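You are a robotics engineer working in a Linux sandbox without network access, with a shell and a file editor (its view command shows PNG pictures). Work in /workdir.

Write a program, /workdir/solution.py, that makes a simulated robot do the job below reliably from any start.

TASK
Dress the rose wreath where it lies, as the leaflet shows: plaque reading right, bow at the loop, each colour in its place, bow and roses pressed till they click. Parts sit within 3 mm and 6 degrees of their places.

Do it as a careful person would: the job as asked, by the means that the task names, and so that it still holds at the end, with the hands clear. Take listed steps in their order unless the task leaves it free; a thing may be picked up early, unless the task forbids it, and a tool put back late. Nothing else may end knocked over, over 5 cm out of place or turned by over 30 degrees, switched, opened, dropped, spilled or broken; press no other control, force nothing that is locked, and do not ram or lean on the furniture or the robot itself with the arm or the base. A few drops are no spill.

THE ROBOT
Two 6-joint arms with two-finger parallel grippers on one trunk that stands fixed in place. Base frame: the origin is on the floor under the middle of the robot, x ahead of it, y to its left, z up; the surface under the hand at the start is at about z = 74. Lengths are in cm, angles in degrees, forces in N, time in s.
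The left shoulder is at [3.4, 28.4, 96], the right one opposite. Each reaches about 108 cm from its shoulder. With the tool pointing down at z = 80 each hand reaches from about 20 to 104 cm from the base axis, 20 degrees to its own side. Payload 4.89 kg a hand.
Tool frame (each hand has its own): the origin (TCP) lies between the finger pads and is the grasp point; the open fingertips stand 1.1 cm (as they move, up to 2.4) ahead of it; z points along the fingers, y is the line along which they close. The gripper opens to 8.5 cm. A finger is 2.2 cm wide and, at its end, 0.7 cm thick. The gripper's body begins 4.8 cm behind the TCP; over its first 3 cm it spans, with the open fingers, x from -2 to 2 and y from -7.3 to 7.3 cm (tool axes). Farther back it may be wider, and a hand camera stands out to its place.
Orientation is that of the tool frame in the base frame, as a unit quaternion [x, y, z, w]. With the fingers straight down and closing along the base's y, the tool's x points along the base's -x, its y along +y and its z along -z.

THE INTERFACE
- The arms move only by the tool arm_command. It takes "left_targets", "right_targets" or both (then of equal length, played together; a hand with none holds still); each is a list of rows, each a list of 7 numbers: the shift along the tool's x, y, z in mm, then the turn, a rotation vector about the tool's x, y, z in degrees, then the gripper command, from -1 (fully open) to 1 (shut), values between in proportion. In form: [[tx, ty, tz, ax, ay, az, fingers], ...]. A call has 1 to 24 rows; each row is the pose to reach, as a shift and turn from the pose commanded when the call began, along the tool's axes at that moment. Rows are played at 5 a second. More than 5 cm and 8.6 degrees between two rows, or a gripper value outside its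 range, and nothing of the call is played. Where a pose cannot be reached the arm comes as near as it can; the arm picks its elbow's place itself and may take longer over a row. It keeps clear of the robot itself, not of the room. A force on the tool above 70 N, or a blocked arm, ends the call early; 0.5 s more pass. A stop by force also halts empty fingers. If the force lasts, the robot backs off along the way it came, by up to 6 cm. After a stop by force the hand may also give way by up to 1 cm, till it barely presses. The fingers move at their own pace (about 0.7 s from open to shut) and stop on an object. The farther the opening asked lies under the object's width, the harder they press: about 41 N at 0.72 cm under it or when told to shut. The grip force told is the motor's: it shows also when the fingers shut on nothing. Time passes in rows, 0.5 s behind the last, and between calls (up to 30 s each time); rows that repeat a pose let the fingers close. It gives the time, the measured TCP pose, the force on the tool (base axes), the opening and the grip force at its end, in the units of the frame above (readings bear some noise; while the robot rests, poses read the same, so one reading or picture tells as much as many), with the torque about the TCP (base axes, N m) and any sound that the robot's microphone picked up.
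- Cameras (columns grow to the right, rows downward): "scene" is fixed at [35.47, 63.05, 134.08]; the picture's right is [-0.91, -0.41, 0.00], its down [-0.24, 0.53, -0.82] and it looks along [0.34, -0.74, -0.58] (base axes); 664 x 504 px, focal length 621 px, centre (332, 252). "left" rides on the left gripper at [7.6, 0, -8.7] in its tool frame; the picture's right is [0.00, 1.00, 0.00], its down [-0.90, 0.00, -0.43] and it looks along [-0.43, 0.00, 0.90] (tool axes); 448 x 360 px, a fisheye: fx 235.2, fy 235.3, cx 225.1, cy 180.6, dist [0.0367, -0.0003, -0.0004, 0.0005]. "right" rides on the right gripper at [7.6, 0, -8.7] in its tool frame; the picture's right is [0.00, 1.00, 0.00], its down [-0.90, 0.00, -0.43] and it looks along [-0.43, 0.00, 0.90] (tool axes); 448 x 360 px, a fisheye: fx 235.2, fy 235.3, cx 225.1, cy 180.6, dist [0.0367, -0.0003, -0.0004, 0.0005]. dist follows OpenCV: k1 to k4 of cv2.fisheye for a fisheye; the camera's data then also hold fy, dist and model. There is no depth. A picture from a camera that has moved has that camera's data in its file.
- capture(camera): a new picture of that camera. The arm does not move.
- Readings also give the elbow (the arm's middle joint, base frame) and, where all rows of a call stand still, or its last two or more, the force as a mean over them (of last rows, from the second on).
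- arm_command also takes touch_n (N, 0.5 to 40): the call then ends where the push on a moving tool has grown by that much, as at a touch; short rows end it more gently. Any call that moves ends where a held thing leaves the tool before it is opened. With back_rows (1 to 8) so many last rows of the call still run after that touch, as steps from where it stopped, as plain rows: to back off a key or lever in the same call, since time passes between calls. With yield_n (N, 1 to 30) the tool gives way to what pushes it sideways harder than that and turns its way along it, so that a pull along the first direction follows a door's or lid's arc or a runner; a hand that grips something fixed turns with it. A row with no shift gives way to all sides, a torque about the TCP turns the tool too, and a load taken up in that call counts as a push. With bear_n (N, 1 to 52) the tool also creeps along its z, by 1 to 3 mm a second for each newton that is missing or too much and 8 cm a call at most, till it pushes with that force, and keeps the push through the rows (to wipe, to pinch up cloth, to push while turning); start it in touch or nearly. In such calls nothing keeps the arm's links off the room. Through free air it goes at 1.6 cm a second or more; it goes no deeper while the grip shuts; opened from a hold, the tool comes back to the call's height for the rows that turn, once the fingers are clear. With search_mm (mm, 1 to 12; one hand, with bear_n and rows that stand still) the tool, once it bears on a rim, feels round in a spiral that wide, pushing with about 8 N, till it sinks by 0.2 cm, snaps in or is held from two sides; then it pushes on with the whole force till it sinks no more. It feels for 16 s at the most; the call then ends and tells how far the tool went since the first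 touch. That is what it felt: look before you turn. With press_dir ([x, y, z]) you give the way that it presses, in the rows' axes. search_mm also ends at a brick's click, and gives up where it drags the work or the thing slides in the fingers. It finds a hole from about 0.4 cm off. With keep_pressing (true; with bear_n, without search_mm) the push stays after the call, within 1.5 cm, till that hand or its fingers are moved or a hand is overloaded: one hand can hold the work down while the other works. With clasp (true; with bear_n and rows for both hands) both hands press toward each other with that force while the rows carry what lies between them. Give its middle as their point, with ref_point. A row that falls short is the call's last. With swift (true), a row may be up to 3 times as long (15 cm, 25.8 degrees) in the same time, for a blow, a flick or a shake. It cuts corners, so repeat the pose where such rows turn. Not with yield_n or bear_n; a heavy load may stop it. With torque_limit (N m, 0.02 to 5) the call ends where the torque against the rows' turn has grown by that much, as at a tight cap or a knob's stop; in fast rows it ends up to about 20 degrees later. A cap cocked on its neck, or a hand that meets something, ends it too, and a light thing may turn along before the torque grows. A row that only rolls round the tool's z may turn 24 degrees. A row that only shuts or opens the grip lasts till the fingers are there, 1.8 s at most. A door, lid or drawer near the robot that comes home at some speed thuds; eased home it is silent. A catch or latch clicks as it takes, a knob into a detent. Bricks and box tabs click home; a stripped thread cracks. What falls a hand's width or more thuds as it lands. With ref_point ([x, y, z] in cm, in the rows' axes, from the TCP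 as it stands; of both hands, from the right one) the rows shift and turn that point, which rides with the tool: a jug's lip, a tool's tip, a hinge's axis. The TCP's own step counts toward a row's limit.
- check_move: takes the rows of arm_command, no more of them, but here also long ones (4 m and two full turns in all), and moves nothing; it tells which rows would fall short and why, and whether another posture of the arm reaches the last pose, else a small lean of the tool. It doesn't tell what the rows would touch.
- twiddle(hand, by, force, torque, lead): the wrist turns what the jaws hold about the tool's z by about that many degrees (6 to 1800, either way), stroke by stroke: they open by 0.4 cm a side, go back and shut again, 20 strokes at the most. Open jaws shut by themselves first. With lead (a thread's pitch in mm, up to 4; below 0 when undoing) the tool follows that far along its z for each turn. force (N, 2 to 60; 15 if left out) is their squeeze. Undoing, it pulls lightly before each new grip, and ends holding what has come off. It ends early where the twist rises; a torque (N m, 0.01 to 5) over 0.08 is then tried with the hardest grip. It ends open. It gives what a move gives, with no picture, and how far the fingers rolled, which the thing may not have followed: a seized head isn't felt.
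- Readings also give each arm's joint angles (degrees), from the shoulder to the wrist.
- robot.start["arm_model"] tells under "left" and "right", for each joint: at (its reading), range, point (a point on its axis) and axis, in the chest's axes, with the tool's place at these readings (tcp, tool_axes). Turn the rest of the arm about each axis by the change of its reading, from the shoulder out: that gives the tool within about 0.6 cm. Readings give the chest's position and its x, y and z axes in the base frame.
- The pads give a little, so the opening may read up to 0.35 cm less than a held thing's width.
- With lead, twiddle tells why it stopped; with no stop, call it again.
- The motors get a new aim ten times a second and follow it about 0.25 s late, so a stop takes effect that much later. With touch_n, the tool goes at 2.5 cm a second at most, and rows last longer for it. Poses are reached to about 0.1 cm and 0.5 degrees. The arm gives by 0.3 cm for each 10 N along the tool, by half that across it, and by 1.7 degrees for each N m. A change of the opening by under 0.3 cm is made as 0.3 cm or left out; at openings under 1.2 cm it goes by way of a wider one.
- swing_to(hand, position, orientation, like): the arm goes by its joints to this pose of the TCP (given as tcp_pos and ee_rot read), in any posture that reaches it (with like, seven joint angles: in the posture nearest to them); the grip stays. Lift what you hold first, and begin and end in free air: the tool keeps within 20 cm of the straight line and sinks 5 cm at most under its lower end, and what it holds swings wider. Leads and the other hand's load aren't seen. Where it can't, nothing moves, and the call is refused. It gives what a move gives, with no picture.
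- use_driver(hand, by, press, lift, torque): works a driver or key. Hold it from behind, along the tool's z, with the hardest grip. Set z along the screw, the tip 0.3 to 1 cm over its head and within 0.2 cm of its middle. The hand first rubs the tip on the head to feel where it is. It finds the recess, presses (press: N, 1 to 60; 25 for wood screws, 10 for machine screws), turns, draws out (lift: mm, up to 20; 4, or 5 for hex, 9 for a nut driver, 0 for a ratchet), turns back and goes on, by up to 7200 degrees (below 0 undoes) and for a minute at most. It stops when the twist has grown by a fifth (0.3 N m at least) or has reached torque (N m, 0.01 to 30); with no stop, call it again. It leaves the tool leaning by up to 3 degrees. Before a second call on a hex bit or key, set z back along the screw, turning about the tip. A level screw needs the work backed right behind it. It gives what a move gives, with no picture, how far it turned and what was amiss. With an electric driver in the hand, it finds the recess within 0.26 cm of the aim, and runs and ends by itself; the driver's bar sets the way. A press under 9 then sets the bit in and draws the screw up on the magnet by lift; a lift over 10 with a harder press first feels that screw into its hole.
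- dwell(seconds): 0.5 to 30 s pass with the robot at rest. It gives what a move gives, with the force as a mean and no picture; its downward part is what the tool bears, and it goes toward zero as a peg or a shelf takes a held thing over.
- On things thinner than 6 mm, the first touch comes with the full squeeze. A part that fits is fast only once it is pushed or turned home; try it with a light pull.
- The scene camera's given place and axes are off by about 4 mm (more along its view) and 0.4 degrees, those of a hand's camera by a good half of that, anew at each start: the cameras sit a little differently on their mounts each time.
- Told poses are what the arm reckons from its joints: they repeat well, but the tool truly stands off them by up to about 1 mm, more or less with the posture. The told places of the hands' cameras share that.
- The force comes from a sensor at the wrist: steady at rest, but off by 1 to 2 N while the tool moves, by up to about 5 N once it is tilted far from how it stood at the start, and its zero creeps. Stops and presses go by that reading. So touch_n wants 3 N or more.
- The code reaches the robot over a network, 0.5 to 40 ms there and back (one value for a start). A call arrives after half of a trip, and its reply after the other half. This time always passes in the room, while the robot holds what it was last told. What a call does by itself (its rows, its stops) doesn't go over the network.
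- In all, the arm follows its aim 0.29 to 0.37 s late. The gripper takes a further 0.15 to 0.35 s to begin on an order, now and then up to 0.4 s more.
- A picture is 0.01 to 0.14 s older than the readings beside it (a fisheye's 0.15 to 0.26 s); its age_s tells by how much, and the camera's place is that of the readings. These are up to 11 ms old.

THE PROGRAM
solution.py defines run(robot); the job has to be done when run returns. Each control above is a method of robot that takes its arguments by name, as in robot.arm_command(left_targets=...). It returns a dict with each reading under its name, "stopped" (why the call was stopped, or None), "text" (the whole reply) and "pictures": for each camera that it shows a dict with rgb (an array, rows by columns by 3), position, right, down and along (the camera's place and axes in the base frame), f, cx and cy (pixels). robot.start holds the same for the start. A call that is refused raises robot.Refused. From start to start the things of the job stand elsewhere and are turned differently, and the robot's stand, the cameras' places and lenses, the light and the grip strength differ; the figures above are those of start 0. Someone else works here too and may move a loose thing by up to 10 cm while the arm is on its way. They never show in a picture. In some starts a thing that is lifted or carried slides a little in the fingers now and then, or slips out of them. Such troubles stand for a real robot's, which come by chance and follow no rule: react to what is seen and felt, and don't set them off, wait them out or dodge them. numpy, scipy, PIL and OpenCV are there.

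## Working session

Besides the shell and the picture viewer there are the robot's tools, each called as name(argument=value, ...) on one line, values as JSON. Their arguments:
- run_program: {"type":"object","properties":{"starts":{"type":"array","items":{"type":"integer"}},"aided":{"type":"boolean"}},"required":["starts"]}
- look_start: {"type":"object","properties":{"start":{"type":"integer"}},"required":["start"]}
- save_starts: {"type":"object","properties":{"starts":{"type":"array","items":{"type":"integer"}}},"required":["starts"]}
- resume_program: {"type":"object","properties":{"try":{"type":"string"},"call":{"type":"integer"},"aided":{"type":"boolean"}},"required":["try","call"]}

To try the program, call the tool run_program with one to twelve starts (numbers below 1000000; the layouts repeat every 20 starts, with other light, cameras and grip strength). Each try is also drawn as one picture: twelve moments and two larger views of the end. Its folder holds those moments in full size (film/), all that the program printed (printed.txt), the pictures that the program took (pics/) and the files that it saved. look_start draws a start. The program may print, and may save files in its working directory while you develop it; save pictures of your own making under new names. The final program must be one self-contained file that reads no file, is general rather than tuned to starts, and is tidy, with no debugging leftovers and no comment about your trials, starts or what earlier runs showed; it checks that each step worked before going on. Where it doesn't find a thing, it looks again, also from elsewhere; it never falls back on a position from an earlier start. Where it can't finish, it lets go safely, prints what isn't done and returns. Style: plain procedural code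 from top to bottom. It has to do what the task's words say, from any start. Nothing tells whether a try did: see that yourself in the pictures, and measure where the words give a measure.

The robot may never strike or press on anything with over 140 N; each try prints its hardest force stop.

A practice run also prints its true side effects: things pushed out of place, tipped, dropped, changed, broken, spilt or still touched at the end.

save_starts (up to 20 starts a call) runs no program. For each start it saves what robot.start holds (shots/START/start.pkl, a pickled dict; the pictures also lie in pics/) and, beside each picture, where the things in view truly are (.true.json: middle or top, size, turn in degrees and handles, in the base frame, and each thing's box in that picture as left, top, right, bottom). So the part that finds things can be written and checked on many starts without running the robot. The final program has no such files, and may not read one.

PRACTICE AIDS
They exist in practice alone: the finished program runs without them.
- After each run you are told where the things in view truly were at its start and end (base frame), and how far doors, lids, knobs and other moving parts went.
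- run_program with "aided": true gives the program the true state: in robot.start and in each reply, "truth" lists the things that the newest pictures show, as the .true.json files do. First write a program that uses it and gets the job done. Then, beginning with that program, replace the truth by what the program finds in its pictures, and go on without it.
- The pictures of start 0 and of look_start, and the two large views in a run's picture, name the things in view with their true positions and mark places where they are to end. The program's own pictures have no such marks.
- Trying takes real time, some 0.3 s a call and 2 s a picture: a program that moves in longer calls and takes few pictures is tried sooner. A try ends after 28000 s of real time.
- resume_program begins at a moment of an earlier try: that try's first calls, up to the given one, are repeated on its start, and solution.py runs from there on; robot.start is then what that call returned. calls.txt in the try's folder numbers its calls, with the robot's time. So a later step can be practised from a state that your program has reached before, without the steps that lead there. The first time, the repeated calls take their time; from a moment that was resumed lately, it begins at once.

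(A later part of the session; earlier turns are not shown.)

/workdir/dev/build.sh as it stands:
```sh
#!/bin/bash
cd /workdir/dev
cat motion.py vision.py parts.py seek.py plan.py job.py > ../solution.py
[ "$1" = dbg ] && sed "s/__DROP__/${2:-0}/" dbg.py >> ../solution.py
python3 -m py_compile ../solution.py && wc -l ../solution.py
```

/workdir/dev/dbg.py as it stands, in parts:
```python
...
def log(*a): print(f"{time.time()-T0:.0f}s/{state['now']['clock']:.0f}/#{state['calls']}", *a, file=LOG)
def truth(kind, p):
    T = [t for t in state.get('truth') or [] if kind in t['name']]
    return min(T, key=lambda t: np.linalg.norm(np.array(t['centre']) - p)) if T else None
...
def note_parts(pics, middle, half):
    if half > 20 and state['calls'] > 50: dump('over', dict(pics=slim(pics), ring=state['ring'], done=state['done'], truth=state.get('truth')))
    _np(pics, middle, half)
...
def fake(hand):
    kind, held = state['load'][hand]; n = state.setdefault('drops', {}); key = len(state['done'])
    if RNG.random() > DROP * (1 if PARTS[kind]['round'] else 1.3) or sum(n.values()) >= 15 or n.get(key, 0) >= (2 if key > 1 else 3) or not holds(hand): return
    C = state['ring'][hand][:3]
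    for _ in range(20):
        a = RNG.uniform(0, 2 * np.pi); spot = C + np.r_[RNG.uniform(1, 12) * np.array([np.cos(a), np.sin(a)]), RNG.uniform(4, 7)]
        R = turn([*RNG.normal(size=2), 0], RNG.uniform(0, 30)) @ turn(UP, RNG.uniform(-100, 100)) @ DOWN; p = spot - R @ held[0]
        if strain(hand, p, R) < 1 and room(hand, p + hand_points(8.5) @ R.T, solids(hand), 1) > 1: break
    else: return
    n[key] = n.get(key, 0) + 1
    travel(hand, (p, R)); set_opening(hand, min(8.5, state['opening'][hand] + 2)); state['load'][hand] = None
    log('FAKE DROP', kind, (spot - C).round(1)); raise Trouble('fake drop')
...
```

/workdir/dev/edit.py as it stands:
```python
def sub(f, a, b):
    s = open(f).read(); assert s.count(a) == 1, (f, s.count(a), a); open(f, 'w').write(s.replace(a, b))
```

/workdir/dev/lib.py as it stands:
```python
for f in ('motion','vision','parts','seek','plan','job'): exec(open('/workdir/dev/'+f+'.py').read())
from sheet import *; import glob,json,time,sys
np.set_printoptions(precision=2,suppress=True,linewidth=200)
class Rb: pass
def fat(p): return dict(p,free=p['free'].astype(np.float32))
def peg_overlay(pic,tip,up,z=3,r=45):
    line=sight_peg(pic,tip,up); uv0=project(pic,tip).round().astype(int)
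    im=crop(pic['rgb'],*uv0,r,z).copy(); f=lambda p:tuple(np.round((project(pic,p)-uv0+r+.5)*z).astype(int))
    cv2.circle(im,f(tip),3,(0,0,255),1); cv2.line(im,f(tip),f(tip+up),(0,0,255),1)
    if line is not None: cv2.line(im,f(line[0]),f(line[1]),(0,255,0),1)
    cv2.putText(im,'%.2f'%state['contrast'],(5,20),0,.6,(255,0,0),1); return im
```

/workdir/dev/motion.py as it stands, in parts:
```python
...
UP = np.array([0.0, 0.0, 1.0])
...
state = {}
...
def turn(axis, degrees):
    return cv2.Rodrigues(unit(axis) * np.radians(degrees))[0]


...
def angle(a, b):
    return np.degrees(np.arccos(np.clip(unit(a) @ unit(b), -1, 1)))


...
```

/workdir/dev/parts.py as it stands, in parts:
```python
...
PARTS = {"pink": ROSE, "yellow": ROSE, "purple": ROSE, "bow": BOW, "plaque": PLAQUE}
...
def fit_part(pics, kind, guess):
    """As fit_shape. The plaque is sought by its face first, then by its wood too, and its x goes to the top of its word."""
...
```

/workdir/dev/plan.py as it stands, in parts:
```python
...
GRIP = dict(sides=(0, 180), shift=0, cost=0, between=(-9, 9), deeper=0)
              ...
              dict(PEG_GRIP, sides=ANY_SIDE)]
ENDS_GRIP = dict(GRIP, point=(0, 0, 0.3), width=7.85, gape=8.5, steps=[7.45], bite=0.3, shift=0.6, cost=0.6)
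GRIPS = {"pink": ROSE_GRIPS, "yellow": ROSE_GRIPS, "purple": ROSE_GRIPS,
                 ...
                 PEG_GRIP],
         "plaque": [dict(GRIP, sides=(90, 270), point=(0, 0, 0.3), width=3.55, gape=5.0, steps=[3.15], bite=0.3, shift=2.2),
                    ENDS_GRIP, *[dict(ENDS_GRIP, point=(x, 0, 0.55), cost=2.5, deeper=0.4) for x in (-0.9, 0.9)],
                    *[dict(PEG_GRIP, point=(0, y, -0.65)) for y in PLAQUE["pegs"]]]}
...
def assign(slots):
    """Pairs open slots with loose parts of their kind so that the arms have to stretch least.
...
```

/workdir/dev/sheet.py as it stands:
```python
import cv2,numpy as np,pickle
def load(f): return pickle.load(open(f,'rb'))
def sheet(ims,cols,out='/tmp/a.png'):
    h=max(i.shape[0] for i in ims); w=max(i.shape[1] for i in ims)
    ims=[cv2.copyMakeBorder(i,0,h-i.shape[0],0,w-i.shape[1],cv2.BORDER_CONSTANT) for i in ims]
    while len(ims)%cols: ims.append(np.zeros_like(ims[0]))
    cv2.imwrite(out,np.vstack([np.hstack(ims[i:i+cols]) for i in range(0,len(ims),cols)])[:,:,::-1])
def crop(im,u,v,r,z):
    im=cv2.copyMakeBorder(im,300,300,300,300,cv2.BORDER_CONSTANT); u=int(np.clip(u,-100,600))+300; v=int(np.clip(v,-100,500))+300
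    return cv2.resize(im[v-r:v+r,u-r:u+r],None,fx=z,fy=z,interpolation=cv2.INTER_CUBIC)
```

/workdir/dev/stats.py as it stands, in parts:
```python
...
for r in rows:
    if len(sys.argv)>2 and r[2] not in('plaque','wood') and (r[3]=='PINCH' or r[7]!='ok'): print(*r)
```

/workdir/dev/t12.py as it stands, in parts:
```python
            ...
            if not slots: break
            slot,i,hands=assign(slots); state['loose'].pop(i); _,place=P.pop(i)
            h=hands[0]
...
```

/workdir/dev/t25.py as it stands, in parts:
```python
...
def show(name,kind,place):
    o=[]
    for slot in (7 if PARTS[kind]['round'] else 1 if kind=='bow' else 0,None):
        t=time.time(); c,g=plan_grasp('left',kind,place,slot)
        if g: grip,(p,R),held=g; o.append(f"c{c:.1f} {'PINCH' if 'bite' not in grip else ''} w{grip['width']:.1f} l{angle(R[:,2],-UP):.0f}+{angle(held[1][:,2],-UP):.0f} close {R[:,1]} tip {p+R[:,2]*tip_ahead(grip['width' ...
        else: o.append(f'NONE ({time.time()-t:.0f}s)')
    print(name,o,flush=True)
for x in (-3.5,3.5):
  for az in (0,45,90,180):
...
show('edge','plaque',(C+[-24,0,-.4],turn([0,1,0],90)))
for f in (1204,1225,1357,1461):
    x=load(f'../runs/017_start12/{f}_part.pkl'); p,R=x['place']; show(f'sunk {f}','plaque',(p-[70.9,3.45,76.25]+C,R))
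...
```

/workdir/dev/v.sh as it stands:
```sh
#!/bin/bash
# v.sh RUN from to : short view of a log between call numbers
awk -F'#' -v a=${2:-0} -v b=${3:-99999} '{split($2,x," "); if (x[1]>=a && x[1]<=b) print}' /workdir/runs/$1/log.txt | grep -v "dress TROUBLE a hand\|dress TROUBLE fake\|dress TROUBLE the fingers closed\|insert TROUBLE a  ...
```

```bash
cd /workdir/dev; python3 - <<'EOF'
from edit import sub
sub('t12.py', "slot,i,hands=assign(slots); state", "slot,g,hands=assign(slots); i=[j for j,(_,p) in enumerate(state['loose']) if p is g][0]; state")
EOF
timeout 500 python3 t12.py | cut -c1-200; tail -n +9 /tmp/t25.txt
```

```text
0 2s 
1 4s bol t30 w1.3 l30+0 b0.45 s0.0 c1.0
2 5s plr t28 w7.85 l13+15 b0.30 s0.3 c3.2 | RELAYr t28 w7.85 l12+40 b0.30 s-0.6 c1.2
3 4s plr t27 w7.85 l17+10 b0.30 s0.3 c1.1
4 3s bol t30 w1.3 l20+10 b0.30 s0.0 c1.0
5 5s plr t27 w7.85 l17+10 b0.30 s0.3 c1.5 | bol t58 w5.2 l18+40 b0.15 s-0.0 c3.6 | RELAYl t58 w5.2 l2+60 b0.45 s0.0 c0.0
6 4s bol t30 w1.3 l15+15 b0.15 s-0.0 c1.5
7 5s bol t58 w5.2 l18+40 b0.30 s0.6 c2.5 | RELAYl t58 w5.2 l2+60 b0.45 s0.6 c0.3
8 4s plr t27 w7.85 l7+20 b0.15 s0.3 c2.0 | bol t30 w1.3 l20+10 b0.30 s0.0 c0.9
9 4s plr t27 w7.85 l17+10 b0.30 s-0.3 c1.1 | bow!!NONE | RELAYl t58 w5.2 l2+60 b0.45 s0.3 c0.3 | yel t63 w3.3 l38+25 b0.60 s0.0 c1.8
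10 4s bol t30 w1.3 l20+10 b0.30 s0.0 c1.0
11 5s plr t27 w7.85 l12+15 b0.30 s-0.6 c2.2 | RELAYr t27 w7.85 l2+25 b0.30 s-0.0 c0.7 | bol t30 w1.3 l20+10 b0.30 s0.0 c1.0
12 4s plr t27 w7.85 l27+0 b0.30 s0.0 c1.8 | bol t58 w5.2 l18+40 b0.30 s0.3 c2.9 | RELAYl t58 w5.2 l2+60 b0.45 s0.6 c0.4
13 4s 
14 3s bol t58 w5.2 l28+30 b0.30 s0.0 c1.8 | pur t63 w3.3 l33+30 b0.60 s-0.0 c1.8
15 3s pll t0 w7.85 l0+0 b0.30 s0.0 c0.8 | bol t58 w5.2 l18+40 b0.30 s0.3 c2.1
16 4s plr t0 w7.85 l0+0 b0.30 s-0.3 c0.9 | yel t63 w3.3 l33+30 b0.60 s-0.0 c1.8
17 4s 
18 4s 
19 2s plr t27 w7.85 l17+10 b0.30 s0.6 c2.1 | bol t30 w1.3 l30+0 b0.30 s0.0 c1.3
opening 3.5 az180 ['c2.9  w3.3 l31+20 close [0. 1. 0.] tip [ 3.65  0.   -0.31] (1s)', 'c4.3 PINCH w2.7 l20+31 close [-0.  1.  0.] tip [3.53 0.   0.08] (3s)']
opening 3.5 upside ['NONE (0s)', 'c5.3  w0.5 l45+135 close [0. 1. 0.] tip [4.21 0.   1.33] (1s)']
table upside ['NONE (0s)', 'c5.3  w0.5 l45+135 close [0. 1. 0.] tip [-22.71   0.     0.53] (1s)']
wood ['NONE (0s)', 'c8.0  w3.5 l45+135 close [1. 0. 0.] tip [-22.     1.77  -0.56] (1s)']
edge ['NONE (0s)', 'c0.6  w7.8 l5+85 close [0. 1. 0.] tip [-23.73   0.    -0.7 ] (1s)']
sunk 1204 ['NONE (0s)', 'c3.8 PINCH w3.3 l0+28 close [ 0.87  0.5  -0.  ] tip [1.03 3.96 0.34] (1s)']
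sunk 1225 ['NONE (0s)', 'c2.6  w3.5 l46+55 close [ 0.9   0.33 -0.27] tip [ 3.46 -0.43  1.65] (1s)']
sunk 1357 ['c3.9  w7.8 l4+30 close [-0.17  0.98  0.06] tip [1.83 0.19 0.5 ] (0s)', 'c3.0  w7.8 l4+30 close [-0.17  0.98  0.06] tip [1.83 0.19 0.5 ] (1s)']
sunk 1461 ['c3.5  w7.8 l2+30 close [-0.03  1.    0.03] tip [ 2.08 -0.1   0.35] (0s)', 'c2.5  w7.8 l2+30 close [-0.03  1.    0.03] tip [ 1.78 -0.11  0.36] (1s)']
purple ['NONE (1s)', 'c3.5 PINCH w2.4 l0+45 close [-0.5   0.87  0.  ] tip [-9.62 -5.74 -0.36] (2s)']
bow ['NONE (0s)', 'c4.6 PINCH w4.5 l0+46 close [-0.97  0.26  0.  ] tip [ 4.   -0.32  1.18] (1s)']
```

```bash
cd /workdir/dev; sed -i "s/if len(sys.argv)>2 and r\[2\] not in('plaque','wood') and (r\[3\]=='PINCH' or r\[7\]!='ok'): print(\*r)/if len(sys.argv)>2 and r[2] in sys.argv[2:] and (r[3]=='PINCH' or r[7]!='ok'): print(*r)/" stats.py; python3 stats.py 017 plaque | grep '^[0-9]' | grep -v PINCH; python3 stats.py 016 plaque bow | grep '^[0-9]'
```

```text
12 1136 plaque RELAY c1.6 w7.8 lean 1+30 bite 0.30 shift 0.0 29/27  the part has moved
13 97 plaque direct c0.6 w3.5 lean 10+10 bite 0.30 shift -2.2 0/28  the fingers closed on nothing
13 116 plaque direct c1.3 w3.5 lean 15+15 bite 0.15 shift -2.2 0/29  the fingers closed on nothing
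13 148 plaque RELAY c1.8 w3.5 lean 35+35 bite 0.15 shift -2.2 12/29  the fingers closed on nothing
13 179 plaque direct c2.3 w3.5 lean 27+25 bite 0.15 shift 2.2 8/29  the fingers closed on nothing
13 210 plaque direct c1.1 w3.5 lean 10+10 bite 0.15 shift 2.2 0/29  the fingers closed on nothing
13 279 plaque RELAY c2.0 w3.5 lean 38+35 bite 0.15 shift 2.2 13/34  the fingers closed on nothing
13 310 plaque direct c1.7 w3.5 lean 20+20 bite 0.30 shift -2.2 0/34  the fingers closed on nothing
13 342 plaque RELAY c1.7 w3.5 lean 30+25 bite 0.30 shift 2.2 9/34  the fingers closed on nothing
13 405 plaque RELAY c2.2 w3.5 lean 47+45 bite 0.30 shift -2.2 13/34  the fingers closed on nothing
13 437 plaque RELAY c1.9 w3.5 lean 36+30 bite 0.30 shift -2.2 10/34  the fingers closed on nothing
13 469 plaque direct c2.0 w3.5 lean 15+20 bite 0.15 shift 2.2 8/36  the fingers closed on nothing
13 533 plaque RELAY c2.3 w3.5 lean 42+40 bite 0.30 shift 2.2 12/34  the fingers closed on nothing
13 564 plaque RELAY c2.6 w3.5 lean 45+40 bite 0.30 shift 2.2 10/34  the part has moved
13 592 plaque direct c1.6 w3.5 lean 10+10 bite 0.15 shift -2.2 0/34  the fingers closed on nothing
13 1883 plaque direct c1.1 w3.5 lean 18+20 bite 0.30 shift 2.2 38/36  the fingers closed on nothing
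13 1902 plaque direct c1.1 w3.5 lean 17+20 bite 0.30 shift -2.2 37/36  the fingers closed on nothing
13 1934 plaque direct c1.6 w3.5 lean 18+20 bite 0.30 shift 2.2 38/37  the fingers closed on nothing
13 1965 plaque direct c2.1 w3.5 lean 24+30 bite 0.30 shift 2.2 38/34  the fingers closed on nothing
13 1996 plaque direct c2.1 w3.5 lean 24+35 bite 0.30 shift -2.2 38/34  the fingers closed on nothing
13 2027 plaque RELAY c1.4 w3.5 lean 25+35 bite 0.30 shift 2.2 37/35  the fingers closed on nothing
13 2058 plaque RELAY c1.4 w3.5 lean 25+35 bite 0.30 shift -2.2 37/35  the fingers closed on nothing
14 57 plaque direct c0.6 w3.5 lean 17+0 bite 0.30 shift 2.2 17/21  the part has moved
18 77 plaque RELAY c2.0 w3.5 lean 46+40 bite 0.30 shift 2.2 29/26  the fingers closed on nothing
18 96 plaque RELAY c2.6 w3.5 lean 44+35 bite 0.15 shift -2.2 30/26  the fingers closed on nothing
18 129 plaque RELAY c2.2 w3.5 lean 42+35 bite 0.30 shift 2.2 28/26  the fingers closed on nothing
3 70 plaque direct c3.6 w3.55 lean 44+35 bite 0.15 shift -2.2 29/27  the fingers closed on nothing
```

```bash
cd /workdir/dev; cat > /tmp/e.py <<'EOF'
from edit import sub
sub('plan.py', '''ENDS_GRIP = ''', '''SIDES_GRIP = dict(GRIP, sides=(90, 270), width=3.55, gape=5.0, steps=[3.15], bite=0.3)
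ENDS_GRIP = ''')
sub('plan.py', '''[dict(GRIP, sides=(90, 270), point=(0, 0, 0.3), width=3.55, gape=5.0, steps=[3.15], bite=0.3, shift=2.2),
''', '''[*[dict(SIDES_GRIP, point=(0, y, 0.3), cost=0.06 * y * y) for y in (0, -1.1, 1.1, -2.2, 2.2)],
''')
sub('t25.py', "for x in (-3.5,3.5):", "for x in (-3.5,3.5)[:int(len(sys.argv)>1)*2]:")
sub('t25.py', "for f in (1204", """for f in ('13/0097','13/0279','13/1883','18/0077'):
    x=load(f'../runs/017_start{f}_part.pkl'); (p,R),q=fit_part([fat(p) for p in x['pics']],'plaque',x['guess']); C0=np.array([l for l in open(f'../runs/017_start{f[:2]}/log.txt') if ' ring ' in l][0].split('[')[1].split(']')[0].split(),float)[:3]
    show(f'{f} {p-C0} {angle(R[:,2],UP):.0f}','plaque',(p-C0+C,R))
for f in (1204""")
EOF
PYTHONPATH=. python3 /tmp/e.py; python3 t25.py & timeout 500 python3 t12.py | cut -c1-200 | grep pl; wait
```

```text
table upside ['NONE (0s)', 'c5.3  w0.5 l45+135 close [0. 1. 0.] tip [-22.71   0.     0.53] (1s)']
wood ['NONE (0s)', 'c8.3  w0.5 l45+135 close [0. 1. 0.] tip [-22.71   2.4   -0.67] (1s)']
edge ['NONE (0s)', 'c0.6  w7.8 l5+85 close [0. 1. 0.] tip [-23.73   0.    -0.7 ] (1s)']
13/0097 [ 3.07 -0.49 -0.37] 33 ['NONE (0s)', 'NONE (1s)']
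13/0279 [ 3.01 -0.12 -0.42] 40 ['c4.2  w7.8 l10+30 close [-0.01  1.   -0.02] tip [ 3.37 -0.1   0.43] (0s)', 'c2.5  w7.8 l1+40 close [-0.01  1.   -0.02] tip [ 3.34 -0.1   0.28] (1s)']
13/1883 [ 2.91 -8.98  0.97] 37 ['c1.2  w3.5 l22+15 close [ 0.97  0.25 -0.06] tip [ 2.95 -9.1   1.07] (0s)', 'c0.0  w3.5 l4+35 close [ 0.97  0.25 -0.06] tip [ 2.95 -9.15  0.91] (1s)']
18/0077 [10.98 -6.58 -0.48] 28 ['c3.2  w7.8 l8+20 close [-0.99 -0.1   0.04] tip [10.98 -6.29  0.09] (0s)', 'c2.5  w7.8 l3+30 close [ 0.99  0.1  -0.04] tip [10.95 -6.05  0.12] (1s)']
sunk 1204 ['NONE (0s)', 'c3.8 PINCH w3.3 l0+28 close [ 0.87  0.5  -0.  ] tip [1.03 3.96 0.34] (1s)']
sunk 1225 ['NONE (0s)', 'c4.3 PINCH w3.6 l0+19 close [ 0.87  0.5  -0.  ] tip [1.4  4.18 0.38] (1s)']
sunk 1357 ['c3.9  w7.8 l4+30 close [-0.17  0.98  0.06] tip [1.83 0.19 0.5 ] (0s)', 'c3.0  w7.8 l4+30 close [-0.17  0.98  0.06] tip [1.83 0.19 0.5 ] (1s)']
sunk 1461 ['c3.5  w7.8 l2+30 close [-0.03  1.    0.03] tip [ 2.08 -0.1   0.35] (0s)', 'c2.5  w7.8 l2+30 close [-0.03  1.    0.03] tip [ 1.78 -0.11  0.36] (1s)']
purple ['NONE (1s)', 'c3.5 PINCH w2.4 l0+45 close [-0.5   0.87  0.  ] tip [-9.62 -5.74 -0.36] (2s)']
bow ['NONE (0s)', 'c4.6 PINCH w4.5 l0+46 close [-0.97  0.26  0.  ] tip [ 4.   -0.32  1.18] (1s)']
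2 5s plr t28 w7.85 l13+15 b0.30 s0.3 c3.2 | RELAYr t28 w7.85 l12+40 b0.30 s-0.6 c1.2
3 4s plr t27 w7.85 l17+10 b0.30 s0.3 c1.1
5 4s plr t27 w7.85 l17+10 b0.30 s0.3 c1.5 | bol t58 w5.2 l18+40 b0.15 s-0.0 c3.6 | RELAYl t58 w5.2 l2+60 b0.45 s0.0 c0.0
8 4s plr t27 w7.85 l7+20 b0.15 s0.3 c2.0 | bol t30 w1.3 l20+10 b0.30 s0.0 c0.9
9 3s plr t27 w7.85 l17+10 b0.30 s-0.3 c1.1 | bow!!NONE | RELAYl t58 w5.2 l2+60 b0.45 s0.3 c0.3 | yel t63 w3.3 l38+25 b0.60 s0.0 c1.8
11 4s plr t27 w7.85 l12+15 b0.30 s-0.6 c2.2 | RELAYr t27 w7.85 l2+25 b0.30 s-0.0 c0.7 | bol t30 w1.3 l20+10 b0.30 s0.0 c1.0
12 3s plr t27 w7.85 l27+0 b0.30 s0.0 c1.8 | bol t58 w5.2 l18+40 b0.30 s0.3 c2.9 | RELAYl t58 w5.2 l2+60 b0.45 s0.6 c0.4
15 2s pll t0 w7.85 l0+0 b0.30 s0.0 c0.8 | bol t58 w5.2 l18+40 b0.30 s0.3 c2.1
16 3s plr t0 w7.85 l0+0 b0.30 s-0.3 c0.9 | yel t63 w3.3 l33+30 b0.60 s-0.0 c1.8
19 1s plr t27 w7.85 l17+10 b0.30 s0.6 c2.1 | bol t30 w1.3 l30+0 b0.30 s0.0 c1.3
```

```bash
cd /workdir/dev; cat > /tmp/e.py <<'EOF'
from edit import sub
sub('dbg.py', """        R = turn([*RNG.normal""", """        if RNG.random() < .35: spot = C + [RNG.uniform(-22, 8), RNG.uniform(-22, 22), RNG.uniform(4, 7)]
        R = turn([*RNG.normal""")
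sub('dbg.py', "def truth(kind, p):", "_print = print\ndef print(*a, **k):\n    if k or 'looking again' not in str(a[0]): _print(*a, **k)\ndef truth(kind, p):")
sub('dbg.py', "(1 if PARTS[kind]['round'] else 1.3)", "(1 if PARTS[kind]['round'] else 1.9 if kind == 'plaque' else 1.4)")
sub('dbg.py', "sum(n.values()) >= 15", "sum(n.values()) >= 10")
sub('dbg.py', "if half > 20 and state['calls'] > 50: dump", "if half > 20 and state['calls'] > 50 and state.setdefault('dumps', []).append(1) is None and len(state['dumps']) < 40: dump")
EOF
PYTHONPATH=. python3 /tmp/e.py; ./build.sh dbg 0.4; rm -rf ../runs/01[1-5]_start*/pics; df -h /workdir | tail -1
```

```text
1552 ../solution.py
/dev/vda        252G  7.8G   74G  10% /
```

run_program(starts=[22,23,24,25,26,27,28,29,32,33,39,40], aided=true)

```text
start 22: the program ran to its end; ended at 1263 s after 693 calls; force stops 0; side effects: none; picture: runs/018_start22/film.png
truly, at the start (base frame, cm): welcome plaque middle [76.8, -7.4, 75.5], turned -179.0 degrees; pink wreath rose middle [52.0, -8.7, 75.4], turned -49.0 degrees; yellow wreath rose middle [51.8, 25.1, 75.4], turned -129.0 degrees; purple wreath rose middle [66.4, 29.5, 76.5], turned -90.0 degrees; pink wreath rose middle [66.4, 23.5, 76.5], turned -90.0 degrees; yellow wreath rose middle [69.2, -12.6, 75.8], turned -131.0 degrees; purple wreath rose middle [59.4, -6.5, 76.5], turned -90.0 degrees; pink wreath rose middle [59.4, 34.1, 76.2], turned -74.0 degrees; yellow wreath rose middle [69.3, -5.0, 75.8], turned -78.0 degrees; card bow middle [79.3, 29.7, 75.9], turned -42.0 degrees; wreath ring middle [67.3, 8.5, 75.5], turned -90.0 degrees; wreath project board middle [68.9, 8.5, 75.0], turned -90.0 degrees
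truly, at the end (base frame, cm): welcome plaque middle [65.9, 8.6, 76.1], turned -89.0 degrees; pink wreath rose middle [67.1, 15.9, 76.6], turned 43.0 degrees; yellow wreath rose middle [58.9, 11.1, 76.6], turned -105.0 degrees; purple wreath rose middle [62.2, 15.0, 76.6], turned -45.0 degrees; pink wreath rose middle [58.9, 6.1, 76.6], turned -63.0 degrees; yellow wreath rose middle [67.2, 1.3, 76.6], turned -44.0 degrees; purple wreath rose middle [62.2, 2.2, 76.6], turned -153.0 degrees; pink wreath rose middle [71.6, 3.9, 76.6], turned -71.0 degrees; yellow wreath rose middle [71.5, 13.4, 76.6], turned -120.0 degrees; card bow middle [72.3, 8.7, 76.4], turned -90.0 degrees; wreath ring middle [67.3, 8.6, 75.5], turned -90.0 degrees; wreath project board middle [68.9, 8.5, 75.0], turned -90.0 degrees
the wreath is dressed

start 23: the program ran to its end; ended at 1277 s after 691 calls; force stops 0; side effects: none; picture: runs/018_start23/film.png
truly, at the start (base frame, cm): welcome plaque middle [75.1, -6.1, 75.5], turned 14.0 degrees; pink wreath rose middle [60.6, -19.2, 76.2], turned 23.0 degrees; yellow wreath rose middle [50.7, 17.1, 75.4], turned -173.0 degrees; purple wreath rose middle [66.4, 29.5, 76.5], turned -90.0 degrees; pink wreath rose middle [66.4, 23.5, 76.5], turned -90.0 degrees; yellow wreath rose middle [69.3, -12.7, 75.8], turned -25.0 degrees; purple wreath rose middle [52.3, -6.9, 75.4], turned -115.0 degrees; pink wreath rose middle [52.3, 31.1, 75.4], turned -23.0 degrees; yellow wreath rose middle [66.4, -6.5, 76.5], turned -90.0 degrees; card bow middle [76.6, 26.3, 76.2], turned -90.0 degrees; wreath ring middle [67.3, 8.5, 75.5], turned -90.0 degrees; wreath project board middle [68.9, 8.5, 75.0], turned -90.0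 degrees
truly, at the end (base frame, cm): welcome plaque middle [65.8, 8.4, 76.1], turned -90.0 degrees; pink wreath rose middle [67.1, 15.8, 76.6], turned 75.0 degrees; yellow wreath rose middle [71.5, 13.2, 76.6], turned -118.0 degrees; purple wreath rose middle [62.1, 14.9, 76.6], turned -46.0 degrees; pink wreath rose middle [58.9, 5.9, 76.6], turned 133.0 degrees; yellow wreath rose middle [67.2, 1.2, 76.6], turned 7.0 degrees; purple wreath rose middle [62.2, 2.0, 76.6], turned -153.0 degrees; pink wreath rose middle [71.5, 3.7, 76.6], turned 91.0 degrees; yellow wreath rose middle [58.9, 11.0, 76.6], turned -121.0 degrees; card bow middle [72.2, 8.5, 76.4], turned -90.0 degrees; wreath ring middle [67.3, 8.5, 75.5], turned -90.0 degrees; wreath project board middle [68.9, 8.5, 75.0], turned -90.0 degrees
the wreath is dressed

start 24: the program ran to its end; ended at 1154 s after 631 calls; force stops 0; side effects: none; picture: runs/018_start24/film.png
truly, at the start (base frame, cm): welcome plaque middle [76.1, -19.4, 75.5], turned -166.0 degrees; pink wreath rose middle [54.4, -22.5, 76.5], turned -90.0 degrees; yellow wreath rose middle [48.6, 17.5, 75.4], turned -130.0 degrees; purple wreath rose middle [64.3, 20.3, 75.8], turned -158.0 degrees; pink wreath rose middle [61.4, 13.5, 76.5], turned -90.0 degrees; yellow wreath rose middle [68.1, -21.1, 76.2], turned 40.0 degrees; purple wreath rose middle [47.7, -16.7, 75.4], turned 38.0 degrees; pink wreath rose middle [54.0, 29.1, 76.2], turned 141.0 degrees; yellow wreath rose middle [61.4, -16.5, 76.5], turned -90.0 degrees; card bow middle [71.2, 19.8, 75.9], turned -128.0 degrees; wreath ring middle [62.3, -1.5, 75.5], turned -90.0 degrees; wreath project board middle [63.9, -1.5, 75.0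], turned -90.0 degrees; lace bobbin middle [94.4, -57.5, 78.5], turned 90.0 degrees
truly, at the end (base frame, cm): welcome plaque middle [60.9, -1.4, 76.1], turned -91.0 degrees; pink wreath rose middle [66.5, -6.2, 76.6], turned -2.0 degrees; yellow wreath rose middle [66.5, 3.3, 76.6], turned -131.0 degrees; purple wreath rose middle [57.2, 5.0, 76.6], turned -150.0 degrees; pink wreath rose middle [62.2, 5.9, 76.6], turned -1.0 degrees; yellow wreath rose middle [53.9, 1.1, 76.6], turned -160.0 degrees; purple wreath rose middle [57.1, -7.8, 76.6], turned -24.0 degrees; pink wreath rose middle [53.9, -3.9, 76.6], turned 134.0 degrees; yellow wreath rose middle [62.1, -8.7, 76.6], turned 15.0 degrees; card bow middle [67.2, -1.4, 76.4], turned -91.0 degrees; wreath ring middle [62.3, -1.4, 75.5], turned -90.0 degrees; wreath project board middle [63.9, -1.5, 75.0], turned -90.0 degrees; lace bobbin middle [94.4, -57.5, 78.5], turned 90.0 degrees
the wreath is dressed

start 25: the program ran to its end; ended at 1363 s after 748 calls; force stops 0; side effects: none; picture: runs/018_start25/film.png
truly, at the start (base frame, cm): welcome plaque middle [83.8, -14.8, 75.5], turned 124.0 degrees; pink wreath rose middle [64.4, -17.5, 76.5], turned -90.0 degrees; yellow wreath rose middle [57.8, 11.1, 75.4], turned 28.0 degrees; purple wreath rose middle [71.4, 24.5, 76.5], turned -90.0 degrees; pink wreath rose middle [71.4, 18.5, 76.5], turned -90.0 degrees; yellow wreath rose middle [71.4, -17.5, 76.5], turned -90.0 degrees; purple wreath rose middle [56.1, -15.7, 75.4], turned -32.0 degrees; pink wreath rose middle [59.6, 25.9, 76.2], turned 35.0 degrees; yellow wreath rose middle [74.6, -11.4, 75.8], turned -94.0 degrees; card bow middle [84.2, 19.3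, 76.4], turned -103.0 degrees; wreath ring middle [72.3, 3.5, 75.5], turned -90.0 degrees
truly, at the end (base frame, cm): welcome plaque middle [71.0, 3.5, 76.1], turned -90.0 degrees; pink wreath rose middle [70.5, 8.6, 77.2], turned -60.0 degrees; yellow wreath rose middle [76.7, 8.3, 76.6], turned 63.0 degrees; purple wreath rose middle [67.3, 10.0, 76.6], turned 50.0 degrees; pink wreath rose middle [64.0, 1.1, 76.6], turned -112.0 degrees; yellow wreath rose middle [72.2, -3.7, 76.6], turned 75.0 degrees; purple wreath rose middle [67.3, -2.8, 76.6], turned -90.0 degrees; pink wreath rose middle [72.3, 10.9, 76.6], turned 24.0 degrees; yellow wreath rose middle [64.0, 6.1, 76.6], turned -44.0 degrees; card bow middle [77.4, 3.6, 76.4], turned -91.0 degrees; wreath ring middle [72.4, 3.6, 75.5], turned -90.0 degrees
not done: pink

start 26: the program ran to its end; ended at 1050 s after 571 calls; force stops 0; side effects: none; picture: runs/018_start26/film.png
truly, at the start (base frame, cm): welcome plaque middle [76.5, -14.3, 75.5], turned 177.0 degrees; pink wreath rose middle [51.7, -27.5, 76.2], turned -63.0 degrees; yellow wreath rose middle [46.4, 12.8, 75.4], turned 15.0 degrees; purple wreath rose middle [61.4, 19.5, 76.5], turned -90.0 degrees; pink wreath rose middle [61.4, 13.5, 76.5], turned -90.0 degrees; yellow wreath rose middle [64.9, -23.2, 76.2], turned -63.0 degrees; purple wreath rose middle [49.7, -17.2, 76.2], turned -84.0 degrees; pink wreath rose middle [49.3, 20.8, 76.2], turned -33.0 degrees; yellow wreath rose middle [61.4, -16.5, 76.5], turned -90.0 degrees; card bow middle [75.0, 17.7, 75.9], turned -3.0 degrees; wreath ring middle [62.3, -1.5, 75.5], turned -90.0 degrees; wreath project board middle [63.9, -1.5, 75.0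], turned -90.0 degrees; wreath leaflet middle [92.0, -0.8, 87.3], turned -91.0 degrees
truly, at the end (base frame, cm): welcome plaque middle [60.9, -1.7, 76.1], turned -90.0 degrees; pink wreath rose middle [66.6, -6.3, 76.6], turned 105.0 degrees; yellow wreath rose middle [66.6, 3.2, 76.6], turned 26.0 degrees; purple wreath rose middle [57.2, 4.8, 76.6], turned -36.0 degrees; pink wreath rose middle [62.2, 5.7, 76.6], turned -105.0 degrees; yellow wreath rose middle [54.0, 0.9, 76.6], turned -166.0 degrees; purple wreath rose middle [57.3, -8.1, 76.6], turned 42.0 degrees; pink wreath rose middle [54.0, -4.2, 76.6], turned -20.0 degrees; yellow wreath rose middle [62.3, -8.9, 76.6], turned 122.0 degrees; card bow middle [67.3, -1.6, 76.4], turned -89.0 degrees; wreath ring middle [62.4, -1.6, 75.5], turned -90.0 degrees; wreath project board middle [63.9, -1.5, 75.0], turned -90.0 degrees; wreath leaflet middle [92.0, -0.8, 87.3], turned -91.0 degrees
the wreath is dressed

start 27: the program ran to its end; ended at 1313 s after 730 calls; force stops 0; side effects: none; picture: runs/018_start27/film.png
truly, at the start (base frame, cm): welcome plaque middle [82.6, -4.3, 75.5], turned -101.0 degrees; pink wreath rose middle [56.5, -16.2, 76.2], turned 149.0 degrees; yellow wreath rose middle [52.4, 23.3, 75.4], turned 120.0 degrees; purple wreath rose middle [66.4, 29.5, 76.5], turned -90.0 degrees; pink wreath rose middle [66.4, 23.5, 76.5], turned -90.0 degrees; yellow wreath rose middle [66.4, -12.5, 76.5], turned -90.0 degrees; purple wreath rose middle [54.3, -6.9, 76.2], turned -116.0 degrees; pink wreath rose middle [58.6, 36.5, 76.2], turned -131.0 degrees; yellow wreath rose middle [73.0, -6.9, 76.2], turned 103.0 degrees; card bow middle [79.0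, 25.8, 76.4], turned -56.0 degrees; wreath ring middle [67.3, 8.5, 75.5], turned -90.0 degrees; wreath project board middle [68.9, 8.5, 75.0], turned -90.0 degrees; wreath leaflet middle [96.4, 8.5, 87.3], turned -90.0 degrees
truly, at the end (base frame, cm): welcome plaque middle [65.9, 8.5, 76.1], turned -89.0 degrees; pink wreath rose middle [59.0, 5.9, 76.6], turned 134.0 degrees; yellow wreath rose middle [71.5, 13.3, 76.6], turned -119.0 degrees; purple wreath rose middle [58.8, 14.5, 77.6], turned -7.0 degrees; pink wreath rose middle [71.6, 3.8, 76.6], turned -40.0 degrees; yellow wreath rose middle [67.3, 1.2, 76.6], turned 12.0 degrees; purple wreath rose middle [62.1, 14.8, 76.6], turned 180.0 degrees; pink wreath rose middle [67.1, 15.8, 76.6], turned 47.0 degrees; yellow wreath rose middle [58.9, 10.9, 76.6], turned -166.0 degrees; card bow middle [72.3, 8.5, 76.4], turned -88.0 degrees; wreath ring middle [67.3, 8.5, 75.5], turned -89.0 degrees; wreath project board middle [68.9, 8.5, 75.0], turned -90.0 degrees; wreath leaflet middle [96.4, 8.5, 87.3], turned -90.0 degrees
not done: purple

start 28: the program crashed; ended at 3079 s after 1777 calls; force stops 0; side effects: wreath ring was pushed out of place; wreath rose7 is still touched; picture: runs/018_start28/film.png
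truly, at the start (base frame, cm): welcome plaque middle [79.1, -17.5, 75.5], turned -164.0 degrees; pink wreath rose middle [58.2, -25.3, 76.2], turned -112.0 degrees; yellow wreath rose middle [53.5, 18.7, 75.4], turned -164.0 degrees; purple wreath rose middle [66.4, 24.5, 76.5], turned -90.0 degrees; pink wreath rose middle [66.4, 18.5, 76.5], turned -90.0 degrees; yellow wreath rose middle [70.6, -18.2, 76.2], turned -110.0 degrees; purple wreath rose middle [59.4, -11.5, 76.5], turned -90.0 degrees; pink wreath rose middle [54.9, 24.3, 76.2], turned 162.0 degrees; yellow wreath rose middle [71.9, -9.5, 76.2], turned -105.0 degrees; card bow middle [79.2, 19.3, 75.9], turned -5.0 degrees; wreath ring middle [67.3, 3.5, 75.5], turned -90.0 degrees; wreath project board middle [68.9, 3.5, 75.0], turned -90.0 degrees
truly, at the end (base frame, cm): welcome plaque middle [66.1, 1.9, 77.2], turned -94.0 degrees; pink wreath rose middle [71.4, -3.2, 78.2], turned -4.0 degrees; yellow wreath rose middle [39.7, -1.3, 75.0], turned -163.0 degrees; purple wreath rose middle [66.5, 24.5, 76.5], turned -90.0 degrees; pink wreath rose middle [59.0, -0.1, 76.8], turned 41.0 degrees; yellow wreath rose middle [69.1, 1.2, 76.2], turned 17.0 degrees; purple wreath rose middle [59.5, -11.5, 76.5], turned -90.0 degrees; pink wreath rose middle [67.9, 9.1, 78.0], turned -5.0 degrees; yellow wreath rose middle [59.1, 6.1, 77.8], turned 32.0 degrees; card bow middle [72.4, 1.5, 78.2], turned -94.0 degrees; wreath ring middle [67.6, 1.9, 76.8], turned -94.0 degrees; wreath project board middle [69.0, 3.5, 75.0], turned -90.0 degrees; wreath leaflet middle [95.7, 1.4, 87.3], turned -92.0 degrees
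watchdog

start 29: the program ran to its end; ended at 936 s after 514 calls; force stops 1, the hardest at 70 N; side effects: none; picture: runs/018_start29/film.png
truly, at the start (base frame, cm): welcome plaque middle [81.6, -17.1, 75.5], turned 11.0 degrees; pink wreath rose middle [64.8, -26.2, 76.2], turned -87.0 degrees; yellow wreath rose middle [57.6, 21.6, 75.3], turned -67.0 degrees; purple wreath rose middle [71.4, 24.5, 76.5], turned -90.0 degrees; pink wreath rose middle [71.4, 18.5, 76.5], turned -90.0 degrees; yellow wreath rose middle [71.4, -17.5, 76.5], turned -90.0 degrees; purple wreath rose middle [60.8, -11.5, 76.2], turned 135.0 degrees; pink wreath rose middle [64.4, 24.5, 76.5], turned -90.0 degrees; yellow wreath rose middle [71.4, -11.5, 76.5], turned -90.0 degrees; card bow middle [76.5, 24.5, 76.4], turned 72.0 degrees; wreath ring middle [72.3, 3.5, 75.5], turned -90.0 degrees
truly, at the end (base frame, cm): welcome plaque middle [70.9, 3.4, 76.1], turned -90.0 degrees; pink wreath rose middle [76.5, -1.3, 76.6], turned -6.0 degrees; yellow wreath rose middle [76.5, 8.2, 76.6], turned -89.0 degrees; purple wreath rose middle [67.2, 9.9, 76.6], turned -37.0 degrees; pink wreath rose middle [72.1, 10.8, 76.6], turned -85.0 degrees; yellow wreath rose middle [72.1, -3.8, 76.6], turned 13.0 degrees; purple wreath rose middle [67.2, -2.9, 76.6], turned 89.0 degrees; pink wreath rose middle [63.9, 0.9, 76.6], turned -102.0 degrees; yellow wreath rose middle [63.9, 6.0, 76.6], turned -37.0 degrees; card bow middle [77.2, 3.5, 76.4], turned -90.0 degrees; wreath ring middle [72.3, 3.5, 75.5], turned -90.0 degrees
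the wreath is dressed

start 32: the program ran to its end; ended at 2024 s after 1068 calls; force stops 0; side effects: none; picture: runs/018_start32/film.png
truly, at the start (base frame, cm): welcome plaque middle [83.7, -16.4, 75.5], turned 6.0 degrees; pink wreath rose middle [61.0, -18.8, 76.2], turned 85.0 degrees; yellow wreath rose middle [64.4, 18.5, 76.5], turned -90.0 degrees; purple wreath rose middle [71.4, 24.5, 76.5], turned -90.0 degrees; pink wreath rose middle [74.8, 18.7, 75.8], turned 148.0 degrees; yellow wreath rose middle [71.4, -17.5, 76.5], turned -90.0 degrees; purple wreath rose middle [60.4, -9.7, 76.2], turned 11.0 degrees; pink wreath rose middle [57.9, 23.5, 75.4], turned 72.0 degrees; yellow wreath rose middle [71.4, -11.5, 76.5], turned -90.0 degrees; card bow middle [84.2, 20.9, 76.4], turned -48.0 degrees; wreath ring middle [72.3, 3.5, 75.5], turned -90.0 degrees; wreath project board middle [73.9, 3.5, 75.0], turned -90.0 degrees
truly, at the end (base frame, cm): welcome plaque middle [71.0, 3.6, 76.1], turned -90.0 degrees; pink wreath rose middle [76.6, -1.1, 76.6], turned 47.0 degrees; yellow wreath rose middle [76.6, 8.4, 76.6], turned -136.0 degrees; purple wreath rose middle [67.2, 10.0, 76.6], turned 149.0 degrees; pink wreath rose middle [72.2, 10.9, 76.6], turned -16.0 degrees; yellow wreath rose middle [64.0, 6.1, 76.6], turned 179.0 degrees; purple wreath rose middle [67.2, -2.8, 76.6], turned -89.0 degrees; pink wreath rose middle [64.0, 1.1, 76.6], turned 136.0 degrees; yellow wreath rose middle [72.2, -3.7, 76.6], turned 15.0 degrees; card bow middle [77.3, 3.6, 76.4], turned -90.0 degrees; wreath ring middle [72.4, 3.6, 75.5], turned -90.0 degrees; wreath project board middle [73.9, 3.5, 75.0], turned -90.0 degrees
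the wreath is dressed

start 33: the program ran to its end; ended at 1850 s after 1007 calls; force stops 0; side effects: none; picture: runs/018_start33/film.png
truly, at the start (base frame, cm): welcome plaque middle [80.9, -9.5, 75.8], turned -90.0 degrees; pink wreath rose middle [55.1, -10.2, 75.4], turned -117.0 degrees; yellow wreath rose middle [57.6, 14.5, 75.4], turned -111.0 degrees; purple wreath rose middle [71.4, 29.5, 76.5], turned -90.0 degrees; pink wreath rose middle [71.4, 23.5, 76.5], turned -90.0 degrees; yellow wreath rose middle [71.4, -12.5, 76.5], turned -90.0 degrees; purple wreath rose middle [56.0, 0.5, 75.4], turned -47.0 degrees; pink wreath rose middle [55.2, 31.0, 75.4], turned 117.0 degrees; yellow wreath rose middle [71.4, -6.5, 76.5], turned -90.0 degrees; card bow middle [79.9, 26.5, 76.2], turned -90.0 degrees; wreath ring middle [72.3, 8.5, 75.5], turned -90.0 degrees; wreath project board middle [73.9, 8.5, 75.0], turned -90.0 degrees
truly, at the end (base frame, cm): welcome plaque middle [71.0, 8.6, 76.1], turned -90.0 degrees; pink wreath rose middle [72.2, 15.9, 76.6], turned 165.0 degrees; yellow wreath rose middle [76.6, 13.4, 76.6], turned -44.0 degrees; purple wreath rose middle [67.3, 2.2, 76.6], turned 119.0 degrees; pink wreath rose middle [64.0, 6.0, 76.6], turned -114.0 degrees; yellow wreath rose middle [72.2, 1.3, 76.6], turned 163.0 degrees; purple wreath rose middle [67.2, 15.0, 76.6], turned -149.0 degrees; pink wreath rose middle [76.6, 3.8, 76.6], turned 174.0 degrees; yellow wreath rose middle [64.0, 11.1, 76.6], turned -67.0 degrees; card bow middle [77.3, 8.6, 76.4], turned -90.0 degrees; wreath ring middle [72.4, 8.6, 75.5], turned -90.0 degrees; wreath project board middle [73.9, 8.5, 75.0], turned -90.0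 degrees
the wreath is dressed

start 39: the program crashed; ended at 3123 s after 1831 calls; force stops 0; side effects: none; picture: runs/018_start39/film.png
truly, at the start (base frame, cm): welcome plaque middle [84.1, -11.4, 75.5], turned -174.0 degrees; pink wreath rose middle [59.4, -13.9, 76.2], turned -121.0 degrees; yellow wreath rose middle [60.4, 22.5, 76.2], turned -150.0 degrees; purple wreath rose middle [75.1, 29.6, 75.8], turned 81.0 degrees; pink wreath rose middle [71.4, 23.5, 76.5], turned -90.0 degrees; yellow wreath rose middle [71.4, -12.5, 76.5], turned -90.0 degrees; purple wreath rose middle [61.6, -7.4, 75.8], turned 161.0 degrees; pink wreath rose middle [59.2, 36.6, 76.2], turned 18.0 degrees; yellow wreath rose middle [75.0, -6.0, 75.8], turned -99.0 degrees; card bow middle [81.5, 30.0, 75.9], turned -151.0 degrees; wreath ring middle [72.3, 8.5, 75.5], turned -90.0 degrees; wreath project board middle [73.9, 8.5, 75.0], turned -90.0 degrees
truly, at the end (base frame, cm): welcome plaque middle [46.9, 14.3, 74.7], turned 180.0 degrees; pink wreath rose middle [63.9, 5.9, 76.6], turned -62.0 degrees; yellow wreath rose middle [63.9, 11.0, 76.6], turned -118.0 degrees; purple wreath rose middle [69.8, 14.0, 77.4], turned 79.0 degrees; pink wreath rose middle [76.5, 3.6, 76.6], turned -31.0 degrees; yellow wreath rose middle [72.1, 1.1, 76.6], turned -16.0 degrees; purple wreath rose middle [67.2, 14.8, 76.6], turned -120.0 degrees; pink wreath rose middle [72.2, 15.7, 76.6], turned 59.0 degrees; yellow wreath rose middle [76.6, 13.1, 76.6], turned -107.0 degrees; card bow middle [77.3, 8.3, 76.4], turned -90.0 degrees
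watchdog

start 40: the program ran to its end; ended at 1746 s after 950 calls; force stops 0; side effects: none; picture: runs/018_start40/film.png
truly, at the start (base frame, cm): welcome plaque middle [85.9, -19.5, 75.8], turned -90.0 degrees; pink wreath rose middle [66.4, -23.3, 76.2], turned -170.0 degrees; yellow wreath rose middle [61.8, 14.0, 75.4], turned 144.0 degrees; purple wreath rose middle [80.0, 20.7, 75.8], turned 163.0 degrees; pink wreath rose middle [76.4, 13.5, 76.5], turned -90.0 degrees; yellow wreath rose middle [79.6, -23.2, 75.8], turned -63.0 degrees; purple wreath rose middle [63.4, -15.7, 75.4], turned 130.0 degrees; pink wreath rose middle [64.3, 26.3, 76.2], turned 50.0 degrees; yellow wreath rose middle [79.7, -16.6, 76.2], turned 127.0 degrees; card bow middle [84.9, 16.5, 76.2], turned -90.0 degrees; wreath ring middle [77.3, -1.5, 75.5], turned -90.0 degrees
truly, at the end (base frame, cm): welcome plaque middle [75.9, -1.4, 76.1], turned -89.0 degrees; pink wreath rose middle [81.5, -6.1, 76.6], turned -143.0 degrees; yellow wreath rose middle [81.5, 3.4, 76.6], turned 134.0 degrees; purple wreath rose middle [72.1, 5.0, 76.6], turned 30.0 degrees; pink wreath rose middle [77.1, 5.9, 76.6], turned -121.0 degrees; yellow wreath rose middle [68.9, 1.1, 76.6], turned 45.0 degrees; purple wreath rose middle [72.2, -7.8, 76.6], turned -179.0 degrees; pink wreath rose middle [68.9, -3.9, 76.6], turned 71.0 degrees; yellow wreath rose middle [77.2, -8.7, 76.6], turned -165.0 degrees; card bow middle [82.2, -1.3, 76.4], turned -90.0 degrees; wreath ring middle [77.3, -1.4, 75.5], turned -90.0 degrees
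the wreath is dressed
```

```bash
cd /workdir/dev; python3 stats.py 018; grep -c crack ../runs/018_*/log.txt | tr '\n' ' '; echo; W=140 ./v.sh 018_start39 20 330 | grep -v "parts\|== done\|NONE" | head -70
```

```text
('bow', 'PINCH', 'ok') 2
('bow', 'RELAY', 'ok') 14
('bow', 'direct', 'ok') 33
('plaque', 'PINCH', 'ok') 1
('plaque', 'PINCH', "something is in the fingers' way") 1
('plaque', 'RELAY', 'ok') 5
('plaque', 'RELAY', 'the part has moved') 5
('plaque', 'direct', 'lost in lift') 1
('plaque', 'direct', 'ok') 36
('rose', 'PINCH', 'lost in lift') 10
('rose', 'PINCH', 'ok') 5
('rose', 'PINCH', "something is in the fingers' way") 1
('rose', 'PINCH', 'the part has moved') 1
('rose', 'PINCH', 'the part sits wrongly in the fingers') 1
('rose', 'RELAY', 'ok') 37
('rose', 'direct', 'ok') 178
('rose', 'direct', 'the fingers closed on nothing') 4
../runs/018_start22/log.txt:0 ../runs/018_start23/log.txt:0 ../runs/018_start24/log.txt:0 ../runs/018_start25/log.txt:0 ../runs/018_start26/log.txt:0 ../runs/018_start27/log.txt:0 ../runs/018_start28/log.txt:0 ../runs/018_start29/log.txt:0 ../runs/018_start32/log.txt:0 ../runs/018_start33/log.txt:0 ../runs/018_start39/log.txt:0 ../runs/018_start40/log.txt:0 
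#21 feel 0.41 [0.03 0.01]
#23 pressed 3 z 78.61 0.0 32.4
#24 top 0.01
#24 ring [70.96  8.54 76.23 -0.16] [70.99  8.48 76.24 -0.02] [ 0.05 -0.2  -0.07  0.04 -0.01 -0.  ] [-0.    0.15 -0.89 -0.26  0.07  0.05]
#37 fit plaque [ 84.22 -11.45  75.59] err [ 0.12 -0.05  0.09] tilt 29/27 yaw -175/-174.0 q 0.77
#37 plan right 0 direct c2.0 w7.8 lean 24+5 bite 0.30 shift -0.0
#41 took 7.92 19.1 cmd 7.45
#44 FAKE DROP plaque [-3.4 -2.9  4.3]
#57 dress TROUBLE the part is not where it was
#70 fit plaque [67.16  5.46 76.7 ] err [0.06 0.06 0.1 ] tilt 7/7 yaw 173/173.0 q 0.76
#70 plan left 0 direct c0.1 w3.5 lean 2+5 bite 0.30 shift 0.0
#74 took 3.52 19.5 cmd 3.15
#79 STOPPED row 17 (left hand): the held thing left the tool
#80 dress TROUBLE row 17 (left hand): the held thing left the tool
#93 fit plaque [46.57 -0.78 74.72] err [0.07 0.02 0.02] tilt 30/27 yaw -180/-180.0 q 0.72
#93 plan left 0 direct c1.1 w7.8 lean 20+10 bite 0.30 shift 0.3
#98 took 7.92 19.2 cmd 7.45
#106 held [-0.06  0.04 -0.12  0.27 -3.9   0.86 -0.08 -0.09  0.09] res 0.7 [45.75  0.46 81.86] err [ 0.05 -0.04  0.06] tilt 33/31 yaw 37/37.0
#108 STOPPED row 4 (left hand): the held thing left the tool
#108 insert TROUBLE row 4 (left hand): the held thing left the tool
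#108 dress TROUBLE row 4 (left hand): the held thing left the tool
#121 dress TROUBLE the part is not where it was
#134 fit plaque [50.94 -5.36 74.73] err [-0.06 -0.06  0.03] tilt 180/180 yaw -149/31.0 q 1.00
#134 plan left None RELAY c8.3 w0.5 lean 45+135 bite 0.30 shift 0.7
#138 took 0.59 37.3 cmd 0.0
#144 laid down
#150 fit plaque [47.13 14.56 75.82] err [ 0.03 -0.24  0.02] tilt 99/90 yaw 9/9.0 q 0.90
#150 plan left None RELAY c0.8 w7.8 lean 14+85 bite 0.30 shift -0.0
#152 take TROUBLE the part has moved
#152 dress TROUBLE the part has moved
#167 dress TROUBLE the part is not where it was
#180 fit plaque [47.15 14.42 75.92] err [ 0.05 -0.38  0.12] tilt 103/90 yaw 9/9.0 q 0.84
#180 plan left None RELAY c0.9 w0.5 lean 18+85 bite 0.30 shift 0.7
#182 take TROUBLE the part has moved
#182 dress TROUBLE the part has moved
#207 dress TROUBLE the part is not where it was
#229 !! left  row 5 (row 5: the arm would meet the robot's body; short by 1.2 cm and 4.0 degrees)
#255 dress TROUBLE the part is not where it was
#280 dress TROUBLE the part is not where it was
#293 dress TROUBLE the part is not where it was
#318 fit plaque [47.13 14.67 75.81] err [ 0.03 -0.13  0.01] tilt 95/90 yaw 9/9.0 q 0.81
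#318 plan left None RELAY c0.7 w0.5 lean 10+85 bite 0.30 shift 0.7
#320 take TROUBLE the part has moved
#320 dress TROUBLE the part has moved
```

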